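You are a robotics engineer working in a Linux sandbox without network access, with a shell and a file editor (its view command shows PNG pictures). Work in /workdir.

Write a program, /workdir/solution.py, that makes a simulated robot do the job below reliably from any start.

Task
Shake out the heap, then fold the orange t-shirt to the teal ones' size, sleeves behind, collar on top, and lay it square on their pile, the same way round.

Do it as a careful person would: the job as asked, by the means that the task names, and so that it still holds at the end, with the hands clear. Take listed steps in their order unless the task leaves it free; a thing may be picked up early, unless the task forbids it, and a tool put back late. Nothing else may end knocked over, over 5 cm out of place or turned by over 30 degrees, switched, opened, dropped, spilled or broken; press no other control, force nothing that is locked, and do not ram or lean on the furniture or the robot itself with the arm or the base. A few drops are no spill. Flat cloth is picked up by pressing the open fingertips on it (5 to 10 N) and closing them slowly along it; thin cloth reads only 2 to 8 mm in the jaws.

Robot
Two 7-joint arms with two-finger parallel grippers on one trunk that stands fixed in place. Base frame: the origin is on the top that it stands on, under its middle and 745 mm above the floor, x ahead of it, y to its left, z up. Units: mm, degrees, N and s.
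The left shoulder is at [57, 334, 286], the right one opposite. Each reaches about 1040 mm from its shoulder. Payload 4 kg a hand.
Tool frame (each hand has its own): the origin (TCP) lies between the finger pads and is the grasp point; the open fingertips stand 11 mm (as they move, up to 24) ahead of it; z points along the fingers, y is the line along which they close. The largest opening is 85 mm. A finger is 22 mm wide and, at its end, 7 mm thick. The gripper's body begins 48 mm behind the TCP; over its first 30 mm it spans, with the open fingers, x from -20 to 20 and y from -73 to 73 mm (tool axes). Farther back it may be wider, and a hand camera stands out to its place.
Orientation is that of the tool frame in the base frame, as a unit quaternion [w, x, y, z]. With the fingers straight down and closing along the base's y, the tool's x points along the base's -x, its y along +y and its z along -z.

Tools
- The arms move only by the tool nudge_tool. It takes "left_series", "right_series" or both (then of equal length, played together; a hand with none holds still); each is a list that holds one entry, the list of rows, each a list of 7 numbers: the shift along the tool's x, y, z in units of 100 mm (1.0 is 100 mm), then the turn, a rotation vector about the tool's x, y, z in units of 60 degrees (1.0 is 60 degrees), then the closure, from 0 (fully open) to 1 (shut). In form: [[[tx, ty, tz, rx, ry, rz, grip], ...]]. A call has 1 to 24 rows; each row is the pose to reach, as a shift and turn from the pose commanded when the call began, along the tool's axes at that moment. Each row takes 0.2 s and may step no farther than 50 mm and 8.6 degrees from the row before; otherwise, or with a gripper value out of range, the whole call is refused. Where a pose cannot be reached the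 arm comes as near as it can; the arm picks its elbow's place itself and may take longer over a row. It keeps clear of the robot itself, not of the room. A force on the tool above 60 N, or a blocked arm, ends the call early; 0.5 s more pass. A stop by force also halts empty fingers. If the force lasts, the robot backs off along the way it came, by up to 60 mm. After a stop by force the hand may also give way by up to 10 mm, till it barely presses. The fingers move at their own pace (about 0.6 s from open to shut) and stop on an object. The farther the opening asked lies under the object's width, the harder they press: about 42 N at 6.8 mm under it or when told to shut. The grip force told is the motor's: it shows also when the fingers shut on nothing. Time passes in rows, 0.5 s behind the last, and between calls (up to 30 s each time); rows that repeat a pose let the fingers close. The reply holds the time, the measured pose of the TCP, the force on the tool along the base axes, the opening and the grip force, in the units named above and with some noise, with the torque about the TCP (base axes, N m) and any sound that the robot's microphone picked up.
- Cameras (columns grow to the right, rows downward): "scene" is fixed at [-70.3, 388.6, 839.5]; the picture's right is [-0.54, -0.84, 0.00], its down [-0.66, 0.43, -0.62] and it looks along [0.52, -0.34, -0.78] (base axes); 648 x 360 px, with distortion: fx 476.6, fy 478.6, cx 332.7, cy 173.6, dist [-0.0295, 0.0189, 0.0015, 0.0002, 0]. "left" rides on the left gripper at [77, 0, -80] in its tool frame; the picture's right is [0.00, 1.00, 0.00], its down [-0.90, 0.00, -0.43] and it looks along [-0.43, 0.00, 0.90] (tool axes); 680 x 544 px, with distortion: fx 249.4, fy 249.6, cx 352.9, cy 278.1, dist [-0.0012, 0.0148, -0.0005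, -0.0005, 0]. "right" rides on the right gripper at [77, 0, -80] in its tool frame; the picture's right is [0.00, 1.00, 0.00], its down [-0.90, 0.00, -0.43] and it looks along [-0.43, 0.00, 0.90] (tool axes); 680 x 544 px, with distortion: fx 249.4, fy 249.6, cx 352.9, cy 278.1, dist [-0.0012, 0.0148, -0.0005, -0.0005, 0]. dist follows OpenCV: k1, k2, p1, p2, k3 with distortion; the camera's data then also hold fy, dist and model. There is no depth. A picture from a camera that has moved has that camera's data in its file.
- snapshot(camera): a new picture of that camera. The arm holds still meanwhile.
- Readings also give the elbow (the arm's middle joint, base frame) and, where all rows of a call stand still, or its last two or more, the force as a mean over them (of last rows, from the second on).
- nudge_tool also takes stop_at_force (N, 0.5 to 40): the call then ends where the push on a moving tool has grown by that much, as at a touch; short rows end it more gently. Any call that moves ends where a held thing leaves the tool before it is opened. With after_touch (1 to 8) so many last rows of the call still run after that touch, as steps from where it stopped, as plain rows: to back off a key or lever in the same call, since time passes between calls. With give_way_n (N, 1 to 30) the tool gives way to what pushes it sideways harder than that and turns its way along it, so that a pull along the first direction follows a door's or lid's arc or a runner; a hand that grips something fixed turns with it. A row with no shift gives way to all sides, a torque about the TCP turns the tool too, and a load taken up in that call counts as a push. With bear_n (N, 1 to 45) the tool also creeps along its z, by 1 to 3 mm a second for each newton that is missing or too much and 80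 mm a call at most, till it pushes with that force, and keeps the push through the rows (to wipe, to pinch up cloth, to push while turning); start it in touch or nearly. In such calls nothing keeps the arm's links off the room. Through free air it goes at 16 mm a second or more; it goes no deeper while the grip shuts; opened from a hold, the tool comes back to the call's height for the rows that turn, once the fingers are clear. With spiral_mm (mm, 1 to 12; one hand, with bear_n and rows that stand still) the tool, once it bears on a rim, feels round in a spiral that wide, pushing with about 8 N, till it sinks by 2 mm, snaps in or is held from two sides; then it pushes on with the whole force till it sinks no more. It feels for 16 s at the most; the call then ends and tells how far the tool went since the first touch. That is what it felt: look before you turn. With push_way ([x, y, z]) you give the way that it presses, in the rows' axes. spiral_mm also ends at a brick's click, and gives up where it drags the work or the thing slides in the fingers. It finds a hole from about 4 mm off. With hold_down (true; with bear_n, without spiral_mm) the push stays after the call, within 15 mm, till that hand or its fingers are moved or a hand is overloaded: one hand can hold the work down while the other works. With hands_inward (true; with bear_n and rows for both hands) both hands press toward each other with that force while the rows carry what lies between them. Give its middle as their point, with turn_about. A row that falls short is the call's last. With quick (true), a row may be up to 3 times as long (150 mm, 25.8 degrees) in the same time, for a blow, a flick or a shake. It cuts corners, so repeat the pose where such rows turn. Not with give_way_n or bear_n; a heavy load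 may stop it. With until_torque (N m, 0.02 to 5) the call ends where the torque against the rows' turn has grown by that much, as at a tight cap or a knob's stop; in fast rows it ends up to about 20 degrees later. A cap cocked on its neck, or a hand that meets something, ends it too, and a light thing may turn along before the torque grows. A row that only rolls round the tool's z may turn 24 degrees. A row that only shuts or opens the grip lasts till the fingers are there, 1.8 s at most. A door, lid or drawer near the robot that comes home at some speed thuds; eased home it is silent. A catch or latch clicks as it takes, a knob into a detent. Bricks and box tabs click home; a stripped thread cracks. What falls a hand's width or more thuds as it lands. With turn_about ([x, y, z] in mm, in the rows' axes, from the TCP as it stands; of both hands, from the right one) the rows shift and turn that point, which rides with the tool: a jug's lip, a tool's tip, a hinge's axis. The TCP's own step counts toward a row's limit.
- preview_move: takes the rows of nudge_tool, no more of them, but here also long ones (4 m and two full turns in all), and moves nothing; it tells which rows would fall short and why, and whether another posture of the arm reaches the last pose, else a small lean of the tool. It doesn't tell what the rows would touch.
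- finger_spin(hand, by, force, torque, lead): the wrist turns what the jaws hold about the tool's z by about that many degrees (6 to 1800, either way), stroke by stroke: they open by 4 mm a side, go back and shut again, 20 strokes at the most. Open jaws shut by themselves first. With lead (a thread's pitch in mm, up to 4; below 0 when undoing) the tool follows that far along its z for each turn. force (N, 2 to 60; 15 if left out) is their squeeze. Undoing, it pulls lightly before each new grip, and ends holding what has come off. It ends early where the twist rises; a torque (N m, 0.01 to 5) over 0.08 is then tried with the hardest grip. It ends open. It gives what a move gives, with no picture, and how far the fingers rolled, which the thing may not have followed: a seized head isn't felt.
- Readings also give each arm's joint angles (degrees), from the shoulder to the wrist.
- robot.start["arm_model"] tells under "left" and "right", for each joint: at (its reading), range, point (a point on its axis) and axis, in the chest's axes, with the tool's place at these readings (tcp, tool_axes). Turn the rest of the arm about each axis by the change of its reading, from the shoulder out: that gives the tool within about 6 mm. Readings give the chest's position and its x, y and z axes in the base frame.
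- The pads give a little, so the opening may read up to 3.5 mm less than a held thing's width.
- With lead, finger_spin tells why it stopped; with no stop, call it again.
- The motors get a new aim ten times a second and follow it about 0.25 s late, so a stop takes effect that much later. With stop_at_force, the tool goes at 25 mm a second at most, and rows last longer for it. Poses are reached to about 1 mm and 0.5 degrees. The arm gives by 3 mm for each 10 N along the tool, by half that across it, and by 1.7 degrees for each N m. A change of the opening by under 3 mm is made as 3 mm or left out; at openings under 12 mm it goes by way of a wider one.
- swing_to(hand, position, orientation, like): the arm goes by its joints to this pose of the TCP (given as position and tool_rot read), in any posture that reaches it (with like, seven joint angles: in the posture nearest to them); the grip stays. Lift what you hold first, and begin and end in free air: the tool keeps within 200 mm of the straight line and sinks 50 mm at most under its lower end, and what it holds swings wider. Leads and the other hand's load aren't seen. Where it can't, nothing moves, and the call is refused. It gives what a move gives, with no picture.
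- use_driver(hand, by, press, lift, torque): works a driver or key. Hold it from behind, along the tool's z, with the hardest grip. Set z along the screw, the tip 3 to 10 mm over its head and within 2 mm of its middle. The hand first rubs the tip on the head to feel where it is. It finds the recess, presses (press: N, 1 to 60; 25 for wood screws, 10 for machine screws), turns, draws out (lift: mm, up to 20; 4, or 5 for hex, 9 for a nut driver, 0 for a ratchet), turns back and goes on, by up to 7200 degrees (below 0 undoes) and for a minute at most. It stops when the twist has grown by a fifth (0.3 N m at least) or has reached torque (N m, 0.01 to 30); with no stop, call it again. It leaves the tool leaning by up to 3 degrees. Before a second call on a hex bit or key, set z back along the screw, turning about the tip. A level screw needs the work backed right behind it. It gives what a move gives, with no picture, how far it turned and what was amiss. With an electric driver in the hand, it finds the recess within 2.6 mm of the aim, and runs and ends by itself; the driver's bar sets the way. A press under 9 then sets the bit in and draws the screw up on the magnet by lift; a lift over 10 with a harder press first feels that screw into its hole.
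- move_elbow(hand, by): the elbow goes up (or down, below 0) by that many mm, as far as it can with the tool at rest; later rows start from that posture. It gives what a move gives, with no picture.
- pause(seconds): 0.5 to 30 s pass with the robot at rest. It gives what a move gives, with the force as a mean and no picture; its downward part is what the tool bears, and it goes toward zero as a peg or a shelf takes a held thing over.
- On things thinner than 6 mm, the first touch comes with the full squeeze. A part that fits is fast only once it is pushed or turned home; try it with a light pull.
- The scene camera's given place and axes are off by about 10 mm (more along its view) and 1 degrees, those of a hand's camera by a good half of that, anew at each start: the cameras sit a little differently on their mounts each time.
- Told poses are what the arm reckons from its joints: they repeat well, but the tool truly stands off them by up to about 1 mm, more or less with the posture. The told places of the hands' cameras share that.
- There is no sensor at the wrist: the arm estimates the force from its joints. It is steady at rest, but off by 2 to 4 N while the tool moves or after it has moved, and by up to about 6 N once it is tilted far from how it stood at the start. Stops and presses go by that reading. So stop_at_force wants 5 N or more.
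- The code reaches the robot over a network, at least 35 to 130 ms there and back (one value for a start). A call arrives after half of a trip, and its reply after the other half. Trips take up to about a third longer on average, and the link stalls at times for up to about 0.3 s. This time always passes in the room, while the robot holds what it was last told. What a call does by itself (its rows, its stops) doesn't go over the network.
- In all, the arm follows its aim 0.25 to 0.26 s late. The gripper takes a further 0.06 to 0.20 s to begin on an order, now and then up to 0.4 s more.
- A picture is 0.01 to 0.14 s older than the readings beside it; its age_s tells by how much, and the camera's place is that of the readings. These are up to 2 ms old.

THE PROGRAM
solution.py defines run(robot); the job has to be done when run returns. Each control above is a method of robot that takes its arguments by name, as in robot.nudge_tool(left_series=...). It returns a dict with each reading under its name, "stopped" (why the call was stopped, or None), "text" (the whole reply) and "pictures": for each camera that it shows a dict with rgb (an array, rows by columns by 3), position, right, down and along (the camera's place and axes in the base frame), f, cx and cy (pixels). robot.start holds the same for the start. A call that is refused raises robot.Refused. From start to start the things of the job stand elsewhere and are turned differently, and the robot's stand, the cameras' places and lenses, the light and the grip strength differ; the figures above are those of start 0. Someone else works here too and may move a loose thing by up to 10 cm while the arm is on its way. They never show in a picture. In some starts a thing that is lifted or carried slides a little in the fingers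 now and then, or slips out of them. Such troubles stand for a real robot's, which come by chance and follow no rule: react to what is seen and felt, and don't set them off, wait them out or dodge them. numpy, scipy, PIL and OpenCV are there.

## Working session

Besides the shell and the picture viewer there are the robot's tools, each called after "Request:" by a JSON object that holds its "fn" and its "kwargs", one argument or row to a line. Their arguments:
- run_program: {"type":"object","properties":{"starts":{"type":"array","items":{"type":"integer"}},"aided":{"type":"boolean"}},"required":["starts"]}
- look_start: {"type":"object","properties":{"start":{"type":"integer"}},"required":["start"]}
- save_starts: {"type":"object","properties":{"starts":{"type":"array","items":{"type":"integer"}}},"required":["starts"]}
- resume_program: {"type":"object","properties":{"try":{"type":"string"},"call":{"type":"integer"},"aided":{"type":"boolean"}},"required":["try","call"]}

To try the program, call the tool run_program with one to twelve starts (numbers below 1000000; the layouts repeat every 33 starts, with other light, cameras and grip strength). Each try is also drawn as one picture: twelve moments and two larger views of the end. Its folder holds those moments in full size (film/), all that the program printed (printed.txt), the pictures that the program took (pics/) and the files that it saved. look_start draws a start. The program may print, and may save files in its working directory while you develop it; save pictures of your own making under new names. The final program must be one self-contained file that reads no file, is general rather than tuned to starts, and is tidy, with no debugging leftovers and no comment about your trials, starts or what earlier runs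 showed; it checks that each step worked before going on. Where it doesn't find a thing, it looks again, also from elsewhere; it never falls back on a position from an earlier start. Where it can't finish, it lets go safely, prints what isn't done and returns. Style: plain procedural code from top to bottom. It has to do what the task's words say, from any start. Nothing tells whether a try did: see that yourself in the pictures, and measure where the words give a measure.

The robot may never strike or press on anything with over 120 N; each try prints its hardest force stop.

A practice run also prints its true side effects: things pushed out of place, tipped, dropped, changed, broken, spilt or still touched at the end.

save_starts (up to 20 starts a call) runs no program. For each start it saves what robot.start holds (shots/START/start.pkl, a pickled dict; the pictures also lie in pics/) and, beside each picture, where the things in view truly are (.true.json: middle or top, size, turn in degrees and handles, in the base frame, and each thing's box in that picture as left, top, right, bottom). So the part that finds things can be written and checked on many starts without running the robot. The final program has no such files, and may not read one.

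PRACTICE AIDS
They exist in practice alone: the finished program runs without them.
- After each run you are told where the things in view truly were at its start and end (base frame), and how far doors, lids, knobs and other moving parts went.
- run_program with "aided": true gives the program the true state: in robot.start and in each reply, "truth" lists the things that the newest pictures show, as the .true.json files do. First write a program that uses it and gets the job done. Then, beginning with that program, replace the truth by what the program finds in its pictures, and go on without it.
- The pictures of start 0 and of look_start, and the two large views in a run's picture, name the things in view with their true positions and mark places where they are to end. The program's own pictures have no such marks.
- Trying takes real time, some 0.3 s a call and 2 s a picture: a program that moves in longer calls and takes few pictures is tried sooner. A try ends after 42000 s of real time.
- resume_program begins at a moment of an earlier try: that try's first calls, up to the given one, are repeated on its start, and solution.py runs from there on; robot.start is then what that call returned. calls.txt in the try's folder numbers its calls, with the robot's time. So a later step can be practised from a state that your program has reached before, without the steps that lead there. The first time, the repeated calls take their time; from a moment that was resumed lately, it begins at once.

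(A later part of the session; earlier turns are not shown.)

```bash
cd /workdir && ls && wc -l src/*.py
```

```text
__pycache__
dev
log.txt
old
pics
runs
shots
solution.py
src
start0
  199 src/a_motion.py
  243 src/b_plan.py
  264 src/c_see.py
  296 src/d_steps.py
  295 src/e_cloth.py
   90 src/f_run.py
 1387 total
```

```bash
cd /workdir && cat src/a*.py
```

```text
"""Shake out a heaped t-shirt, fold it and lay it on a pile of folded ones, with two arms.

A hand's pose is seven numbers: x, y, z of the shut fingertips, yaw, the wrist's lean toward x and toward y,
and the opening. At yaw 0 the fingers close along y. A "way" is a heading in the table's plane; "along" and
"across" (to the left) are measured from it. Units are mm and degrees.
"""
import cv2
import numpy as np
from scipy import ndimage
from scipy.optimize import least_squares
from scipy.spatial.transform import Rotation as Rot

HANDS = ("left", "right")
SIDES = (1, -1)
SHOULDERS = np.array([[60.0, 330.0, 286.0], [60.0, -330.0, 286.0]])
UPPER_ARM, FOREARM, HAND, TIP = 421.0, 314.0, 309.5, 24.4
ROUNDING = 5.5  # by so much a folded shirt's shaded edge reaches beyond its outline in a picture
PATIENCE = 480  # s after which the job is not begun anew

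# The robot, its last readings, the hands' aims, and what has been found of the room.
S = {}


class Setback(Exception):
    """A step did not go as it should."""


class Knock(Exception):
    """An arm has run into something, so the room is not as it is thought to be."""


def require(condition, trouble):
    if not condition:
        raise Setback(trouble)


# ---------------------------------------------------------------- geometry

def unit(way):
    return np.array([np.cos(np.radians(way)), np.sin(np.radians(way))])


def axes(way):
    return np.array([unit(way), unit(way + 90)])


def heading(v):
    return np.degrees(np.arctan2(v[..., 1], v[..., 0]))


def wrap(angle):
    return (angle + 180) % 360 - 180


def length(v):
    return np.linalg.norm(v, axis=-1)


def box_distance(points, centre, way, half):
    """Signed distance in the plane from points to a rectangle."""
    beyond = np.abs(local(points[..., :2], centre, way)) - half
    return length(np.maximum(beyond, 0)) + np.minimum(beyond.max(-1), 0)


def box_corners(half):
    return half * np.array([(1, 1), (1, -1), (-1, -1), (-1, 1)])


def distance_to(thing, points):
    return box_distance(points, *(S[thing][name] for name in ("centre", "way", "half")))


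def past_edges(points):
    """How far points lie beyond each of the table's edges."""
    return points[..., :2] @ unit(S["table"][0]) - S["table"][1]


def out_of_bounds(points):
    """The room is not surveyed, so the arms reach out past the table only toward the front and the left."""
    return (past_edges(points) - np.where(np.abs(wrap(S["table"][0] - 25)) < 85, 220, 15)).max(-1)


def local(points, origin, way):
    return (points - origin) @ axes(way).T


def frame(origin, way):
    """A function that makes poses from measures along and across a way."""
    def pose(along, across, z, yaw=0, opening=0, lean=(0, 0)):
        return np.array([*(origin + (along, across) @ axes(way)), z, way + yaw, *(lean @ axes(way)), opening], float)
    return pose


def orient(q):
    lean = Rot.from_rotvec([-q[5], q[4], 0], degrees=True)
    return lean * Rot.from_euler("z", q[3], degrees=True) * Rot.from_quat([0, 1, 0, 0])


def behind(q, by):
    """The point so far behind the fingertips."""
    return q[:3] - orient(q).apply([0, 0, by])


def alter(q, by=(0, 0, 0), back=0.0, opening=None):
    return np.array([*(behind(q, back) + by), *q[3:6], q[6] if opening is None else opening])


# ---------------------------------------------------------------- moving

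def call(name, **arguments):
    try:
        reply = getattr(S["robot"], name)(**arguments)
    except S["robot"].Refused as refusal:
        raise Setback(str(refusal)) from refusal
    if "left_position" in reply:
        S["now"] = reply
    return reply


def reading(k, name):
    return np.array(S["now"][f"{HANDS[k]}_{name}"], float)


def measured(k):
    """The pose of hand k, with the yaw counted on as the last joint has turned."""
    turn = Rot.from_quat(np.roll(reading(k, "tool_rot"), -1))
    up = -turn.apply([0, 0, 1])
    lean = unit(heading(up)) * np.degrees(np.arccos(np.clip(up[2], -1, 1)))
    yaw = heading((Rot.from_rotvec([lean[1], -lean[0], 0], degrees=True) * turn).apply([-1, 0, 0]))
    tcp = reading(k, "position")
    rough = heading(tcp + up * HAND - SHOULDERS[k]) + 180 - SIDES[k] * reading(k, "joint angles")[6]
    return np.array([*(tcp - up * TIP), rough + wrap(yaw - rough), *lean, reading(k, "finger_gap")])


def series(path):
    """The rows that lead both hands through a list of pairs of poses."""
    rows = {}
    for k, hand in enumerate(HANDS):
        start, into = behind(S["aim"][k], TIP), orient(S["aim"][k]).inv()
        rows[hand + "_series"] = [[
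            np.r_[into.apply(behind(q, TIP) - start) / 100, (into * orient(q)).as_rotvec(degrees=True) / 60,
                  np.clip(1 - q[6] / 85, 0, 1)].tolist() for q in np.array(path)[:, k]]]
    return rows


def subdivide(keys, step):
    """Pairs of poses that lead from the hands' aims through some keys, at most step mm apart."""
    path = [S["aim"]]
    for pair in np.array(keys):
        shift = max(length(behind(a, TIP) - behind(b, TIP)) for a, b in zip(pair, path[-1]))
        change = pair - path[-1]
        turn = (np.abs(change[:, 3]) + length(change[:, 4:6])).max()
        rows = int(np.ceil(max(1, shift / step, turn / (20 if step > 49 else 8.3))))
        path += list(np.linspace(path[-1], pair, rows + 1)[1:])
    return np.array(path[1:])


def links(k, joints):
    """The places of an arm's joints and of its TCP, the joints' axes, and the tool's turn."""
    model = S["model"][HANDS[k]]
    points, shafts = np.array([*model["point"], model["tcp"]]) + S["now"]["chest position"], np.array(model["axis"], float)
    turn = Rot.from_matrix(np.transpose(model["tool_axes"]))
    for i, angle in enumerate(joints - model["at"]):
        bend = Rot.from_rotvec(shafts[i] * angle, degrees=True)
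        points[i:], shafts[i:], turn = bend.apply(points[i:] - points[i]) + points[i], bend.apply(shafts[i:]), bend * turn
    return points, shafts, turn


def elbows_clear(keys):
    """Whether the elbows keep within bounds on the way, given that the joints always move as little as they can."""
    for k in (0, 1):
        joints, out = reading(k, "joint angles"), []
        for q in np.repeat(subdivide(keys, 48)[:, k], 2, axis=0):
            points, shafts, turn = links(k, joints)
            miss = np.r_[(behind(q, TIP) - points[7]) / 1000, (orient(q) * turn.inv()).as_rotvec()]
            rates = np.vstack([np.cross(shafts, points[7] - points[:7]).T / 1000, shafts.T])
            change = np.degrees(np.linalg.lstsq(rates, miss, rcond=0.003)[0])
            joints = joints + change / max(1, np.abs(change).max() / 15)
            out.append(out_of_bounds(points[3]))
        if max(out) > max(-52, out[0] + 5):
            return False
    return True


def track(keys, step=48.0, **options):
    """Move both hands through pairs of poses, by at most step mm a row."""
    if not elbows_clear(keys):
        raise Setback("an elbow would swing out too far")
    path = subdivide(keys, step)
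    for first in range(0, len(path), 24):
        part = path[first:first + 24]
        reply = call("nudge_tool", **series(part), quick=step > 49, **options)
        S["aim"] = part[-1]
        if reply["stopped"] or "out of reach" in reply["text"]:
            S["aim"] = np.array([measured(k) for k in (0, 1)])
            S["aim"][:, 6] *= S["aim"][:, 6] > 18
            trouble = reply["stopped"] or "an arm fell short"
            raise Knock(trouble) if "passed its limit" in trouble else Setback(trouble)
```

```bash
cd /workdir && cat src/b*.py
```

```text
# ---------------------------------------------------------------- planning

# Balls that cover a hand: place in the tool frame, share of the opening added to y, radius.
HAND_BALLS = np.array([
    [0, 4, 8, 0.5, 13], [0, -4, 8, -0.5, 13], [0, 12, -25, 0.5, 18], [0, -12, -25, -0.5, 18],
    [0, 38, -58, 0.21, 19], [0, -38, -58, -0.21, 19], [0, 0, -95, 0, 43], [-38, 0, -95, 0, 26],
    [85, 0, -92, 0, 20], [55, 28, -150, 0, 22], [55, -28, -150, 0, 22], [0, 0, -145, 0, 43],
    [0, 0, -200, 0, 43], [0, 0, -255, 0, 48], [0, 0, -HAND, 0, 60]])
RADII = np.r_[HAND_BALLS[:, 4], 46, 46, 48, 66, 52, 52, 52, 52].astype(np.float32)
# Balls that cover the arms' feet and the mast between them.
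POSTS = np.array(
    [[60, s * 330, z, r] for s in SIDES for z, r in ((15, 50), (60, 50), (105, 50), (150, 52), (205, 58), (286, 68))]
    + [[0, 0, 30, 52], [45, 0, 115, 32], [0, 0, 110, 36]]
    + [[35 - 0.21 * z, 0, z, 26] for z in range(160, 800, 55)], np.float32)
EFFORT = 800  # the cost of sliding the tray aside, against that of working in cramped room


def over(x):
    return np.maximum(x, 0) ** 2


def dot(a, b):
    return (a * b).sum(-1)


def distances(a, b):
    return np.sqrt(np.abs(dot(a, a)[..., None] + dot(b, b)[..., None, :] - 2 * a @ np.swapaxes(b, -1, -2)))


def arm(k, q):
    """For poses of hand k with the elbow up: the balls that cover the arm, its joint angles, and the tool's y."""
    lean = Rot.from_rotvec((q[..., [5, 4, 4]] * [-1, 1, 0]).reshape(-1, 3), degrees=True).as_matrix()
    lean = lean.reshape(*q.shape[:-1], 3, 3)
    c, s = unit(q[..., 3:4])
    x, y, z = -c * lean[..., 0] - s * lean[..., 1], c * lean[..., 1] - s * lean[..., 0], -lean[..., 2]
    hand = (q[..., :3] - TIP * z)[..., None, :] + HAND_BALLS[:, :4] @ np.stack([x, y, z, y * q[..., 6:]], -2)
    reach = hand[..., -1, :] - SHOULDERS[k]
    far, way = length(reach), heading(reach)
    spread = np.arccos(np.clip((UPPER_ARM ** 2 + far ** 2 - FOREARM ** 2) / (2 * UPPER_ARM * far), -1, 1))
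    tilt = np.arctan2(length(reach[..., :2]), reach[..., 2]) - spread
    upper = UPPER_ARM * np.stack([*(np.sin(tilt) * unit(way)), np.cos(tilt)], -1)
    fore, left = (reach - upper) / FOREARM, np.stack([*unit(way + 90), 0 * way], -1)
    links = [upper + fore * t for t in (235, 160, 85)] + [upper * t for t in (1, 0.8, 0.6, 0.4, 0.2)]
    roll = q[..., 3] - way
    roll = roll + wrap(np.degrees(np.arctan2(-dot(fore, y), -dot(fore, x))) - roll)
    bend = [np.degrees(np.arccos(np.clip(dot(fore, v), -1, 1))) for v in (upper / UPPER_ARM, z)]
    twist = np.degrees(np.arctan2(dot(z, left), dot(z, np.cross(left, fore))))
    joints = [-SIDES[k] * way, np.degrees(tilt), 0 * way, bend[0], SIDES[k] * twist, bend[1], SIDES[k] * (180 - roll)]
    return np.concatenate([hand, SHOULDERS[k] + np.stack(links, -2)], -2).astype(np.float32), joints, y


def arm_strain(k, q, margin):
    """An arm's balls, how badly it nears its limits and the things around, and how uneasy the posture is."""
    balls, joints, closing = arm(k, q)
    n = len(HAND_BALLS)
    far = length(balls[..., n - 1, :] - SHOULDERS[k])
    strain = over(255 + margin - far) + over(far - 712 + margin / 2)
    strain += 16 * over(joints[5] - 110 + margin / 3) + 4 * over(np.abs(joints[6]) - 155 + margin / 2)
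    strain += over(RADII[:-4, None] + POSTS[:, 3] + margin - distances(balls[..., :-4, :], POSTS[:, :3])).max(-1).sum(-1)
    strain += over(out_of_bounds(balls[..., :-3, :]) + RADII[:-3] + margin - 12).sum(-1)
    body = balls[..., 2:9, :]
    strain += over(RADII[2:9] + 5 - body[..., 2]).sum(-1)
    if "pile" in S:
        strain += over(RADII[2:9] - np.maximum(distance_to("pile", body) - 4, body[..., 2] - S["pile"]["top"] - 8)).sum(-1)
    # An upright upper arm or a hand that leans out of the arm's plane swivels the elbow; pinching fingers need to be level.
    unease = 0.15 * over(16 - joints[1]) + 6 * margin * np.sin(np.radians(joints[4:6])).prod(0) ** 2
    unease += 6 * (closing[..., 2] * q[..., 6]) ** 2 * ((q[..., 2] < 70) & (q[..., 6] > 38))
    return balls, strain, unease


def crowding(a, b, margin):
    return over(RADII[:, None] + RADII + margin - distances(a, b)).max(-1).sum(-1)


def departure(q, wish, grip):
    """How far paths lie from their wish; after the frame in which the hands grip, their yaw counts from that one's."""
    off = q - wish
    off[:, grip + 1:, :, 3] -= off[:, grip:grip + 1, :, 3]
    return off


def relax(q, wish, weight, margin, lead, steps):
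    """Bend paths (choice, frame, hand, pose) clear of trouble, near their wish; an endless weight pins a value."""
    free = np.isfinite(weight)
    weight = np.where(free, weight, 0)
    probes = np.vstack([np.zeros(7), np.eye(7)[:6] * 0.5])[:, None, None, :]
    smooth = np.array([0.002, 0.002, 0.002, 0.02, 0.03, 0.03, 0])
    apart = np.full((len(weight), 1, 1), margin, np.float32)
    apart[:lead + 1] += 30
    grip = lead + 2 if lead else 0
    size, last = free * np.array([8, 8, 8, 4, 3, 3, 0.0]), 0
    for _ in range(steps):
        (a, strain_a, unease_a), (b, strain_b, unease_b) = (arm_strain(k, q[:, :, k] + probes, margin) for k in (0, 1))
        cost = np.stack([strain_a + unease_a + crowding(a, b[0], apart), strain_b + unease_b + crowding(a[0], b, apart)], -1)
        off = departure(q, wish, grip)
        slope = 2 * weight * off
        slope[..., :6] += np.moveaxis(cost[1:] - cost[0], 0, -1) * 2
        kink = 2 * smooth * np.diff(off, axis=1)
        slope[:, 1:] += kink
        slope[:, :-1] -= kink
        sign = np.sign(slope) * (np.abs(slope) > 0.02)
        size = size * np.where(sign * last < 0, 0.5, np.where(sign * last > 0, 1.15, 1))
        q, last = q - sign * size, sign * (sign * last >= 0)
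    between = np.concatenate(np.linspace(q[:, :-1], q[:, 1:], 4)[1:], 1)
    (a, strain_a, unease_a), (b, strain_b, unease_b) = (arm_strain(k, between[:, :, k], margin - 6) for k in (0, 1))
    strain = (strain_a + strain_b + crowding(a, b, margin - 6)).max(1)
    return q, 5 * strain + (weight * departure(q, wish, grip) ** 2).sum((1, 2, 3)) + (unease_a + unease_b).sum(1) / 3


def wound(k, poses):
    """Poses with their yaw counted as the last joint allows."""
    middle = heading(poses[:, :3] - SHOULDERS[k]).mean() + 180
    return poses + np.eye(7)[3] * 360 * np.round((middle - poses[:, 3].mean()) / 360)


def plan(path, margin, lead=0, turns=(0,)):
    """Ways to follow a wished path of pairs of poses, best first.

    The hands may lean and yaw. With lead, so many free frames lead to the path; without, the hands go on as
    they stand. With several turns, each hand adds one of them to its yaw, and either may take either part.
    """
    wishes, dislike = [], []
    for order in ([0, 1], [1, 0])[:len(turns)]:
        for turn in [(a, b) for a in turns for b in turns]:
            wish = np.array(path)[:, order]
            wish[..., 3] += turn
            for k in (0, 1):
                if lead:
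                    wish[:, k] = wound(k, wish[:, k])
                else:
                    wish[:, k, 3] += 180 * np.round((S["aim"][k, 3] - wish[0, k, 3]) / 180)
            before = np.linspace(S["aim"], wish[0], lead + 2)[:-1]
            for pair in before[1:]:
                gap = pair[0, :2] - pair[1, :2]
                pair[:, :2] += np.outer(SIDES, unit(heading(gap + (0, 30))) * max(0, 290 - length(gap)) / 2)
            wishes.append(np.concatenate([before, wish]))
            dislike.append(0.1 * np.abs(wish[0, :, 3] - S["aim"][:, 3]).max() + 0.05 * over(wish[0, 1, 1] - wish[0, 0, 1]))
    wish, dislike = np.array(wishes), np.array(dislike)
    weight = np.full(wish.shape[1:], np.inf)
    weight[1:, :, 3:6] = 0.05, 0.02, 0.02
    weight[1:][(wish[:, 1:, :, [2, 6]] > (90, 18)).all((0, -1)), :2] = 0.03
    weight[1:lead + 1, :, :4] = 0.002, 0.002, np.inf, 0.005
    upright = wish.copy()
    upright[:, lead + 1:, :, 4:6] = 0
    q, cost = relax(upright, wish, weight, margin, lead, 12)
    best = np.argsort(cost + dislike)[:6]
    q, cost = relax(q[best], wish[best], weight, margin, lead, 26)
    return q[np.argsort(cost + dislike[best]), 1:]


def aside(k, busy):
    """A pose in which hand k waits, clear of the other hand's poses."""
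    ways, now = SIDES[k] * np.arange(-20, 101, 10.0), S["aim"][k]
    roll = np.clip(now[3] - heading(now[:3] - SHOULDERS[k]), 60, 300)
    q = np.array([frame(SHOULDERS[k, :2], way)(430, 0, 380, roll, 85) for way in ways])
    balls, strain, _ = arm_strain(k, q, 40)
    strain += crowding(balls[:, None], arm(1 - k, np.array(busy))[0], 70).max(1)
    return q[np.argmin(strain + 0.1 * length(q[:, :2] - now[:2]))]


def find_room(body, sleeves, pinches, passes, trays):
    """Where a shirt, the places to pinch it and the places that the hands pass fit best on the table.

    Gives a cost, an origin and a way for each of some places of the tray.
    """
    weights, half = np.r_[np.ones(len(body)), [0.4] * len(sleeves)], S["tray"]["half"]
    cloth, pinches, passes = np.array(body + sleeves), np.array(pinches), np.array(pinches + passes)
    middle = (np.max(body, 0) + np.min(body, 0)) / 2
    spots = grid(np.array([390, -100]), 0, 190, 220, 10).reshape(-1, 1, 2)
    ways, costs = 0.6 * S["table"][0][0] + np.arange(-35, 36, 5), []
    for way in ways:
        c, p, h = (spots + (points - middle) @ axes(way) for points in (cloth, pinches, passes))
        brink = past_edges(p).max(-1)
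        cost = 0.5 * over(past_edges(c).max(-1) + 15) @ weights + (2 * over(brink + 35) + 0.02 * over(brink + 110)).sum(1)
        cost += 0.0004 * over(length(h[..., None, :] - SHOULDERS[:, :2]).max(-1) - 690).sum(1)
        cost += 0.01 * over(np.abs(h[..., 1]) + 50 - SHOULDERS[0, 1]).sum(1)
        for post, closest, easy in (((20, 0), 90, 150), (SHOULDERS[0, :2], 115, 220), (SHOULDERS[1, :2], 115, 220)):
            cost += 10 * over(62 - box_distance(spots[:, 0], post, way, np.ptp(body, axis=0) / 2))
            cost += (4 * over(closest - length(h - post)) + 0.008 * over(easy - length(h - post))).sum(1)
        costs.append(cost + 0.1 * (way - ways.mean()) ** 2)
    costs, rooms = np.array(costs), []
    i, j = np.nonzero(costs < costs.min() + 8000)
    c, p = (np.float32(spots[j] + (points - middle) @ np.moveaxis(axes(ways[i]), 2, 0)) for points in (cloth, pinches))
    for centre, way in trays:
        near, pinch = (box_distance(points, centre, way, half) for points in (c, p))
        cost = costs[i, j] + (0.05 * over(60 - near) + 0.7 * over(-near)) @ weights
        cost += (0.1 * over(70 - pinch) + 2 * over(40 - pinch)).sum(1)
        best = cost.argmin()
        rooms.append((cost[best], spots[j[best], 0] - middle @ axes(ways[i[best]]), ways[i[best]]))
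    return rooms


def mirrored(points):
    return [(along, s * across) for along, across in points for s in SIDES]


def flat_room(trays):
    """Room for the flat shirt, from the middle of its hem toward its collar."""
    body = [(a, b) for a in np.linspace(0, 345, 8) for b in (-158, 0, 158)] + mirrored([(0, 70), (378, 120), (412, 60)])
    passes = mirrored([(a, 145) for a in range(55, 506, 45)] + [(10, 25), (10, 75)])
    return find_room(body, mirrored([(255, 200), (335, 200)]), mirrored([(15, 148), (305, 195), (8, 70)]), passes, trays)


def spread_path(half):
    """Along, across and z of the hands as they lay down, from its far edge on, a shirt that hangs by its sleeves."""
    return np.linspace((75, half, 285), (-275, min(half, 185), 62), 4)


def spread_room(trays, half=217):
    """Room to lay out a hanging shirt, from the middle of its far edge."""
    path = spread_path(half)[:, :2]
    body = [(a, b) for a in np.linspace(0, -305, 5) for b in (-165, 0, 165)]
    passes = mirrored(np.vstack(np.linspace(path[:-1], path[1:], 3)))
    return find_room(body, mirrored([path[-1] + (-35, 35)]), mirrored([(15, 110), (-25, 190)]), passes, trays)


def tray_place():
    return S["tray"]["centre"], S["tray"]["way"]


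def is_off_tray():
    return distance_to("tray", S["shirt"]["edge"]).min() > 8


def better_tray_place():
    """A place to slide the tray to, where the heap touches it or that is worth the room it makes; else None."""
    (home, turned), half, heap = tray_place(), S["tray"]["half"], S["shirt"]["edge"]
    places, efforts = [(home, turned)], [0 if is_off_tray() else np.inf]
    if efforts[0] + flat_room(places)[0][0] + spread_room(places)[0][0] < EFFORT:
        return None
    for way in turned, turned + np.clip((S["table"][0][0] - turned + 45) % 90 - 45, -22, 22):
        for centre in grid(home, S["table"][0][0], 240, 240, 20)[::2].reshape(-1, 2):
            far, jut = length(centre - home), past_edges(centre + box_corners(half) @ axes(way)).max(0)
            clear = box_distance(POSTS[:13], centre, way, half).min() > 100 and box_distance(heap, centre, way, half).min() > 30
            if clear and jut.max() < 48 and 30 < far < 280 and (centre - home) @ (home - heap.mean(0)) > 0:
                awkward = 0.2 * over(jut - 15).sum() + 0.02 * over(length(centre - SHOULDERS[:, :2]).max() - 650)
                places.append((centre, way))
                efforts.append(EFFORT + far + 2 * abs(way - turned) + awkward)
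    costs = [flat[0] + spread[0] for flat, spread in zip(flat_room(places), spread_room(places))]
    best = np.argmin(np.add(costs, efforts))
    return places[best] if best else None
```

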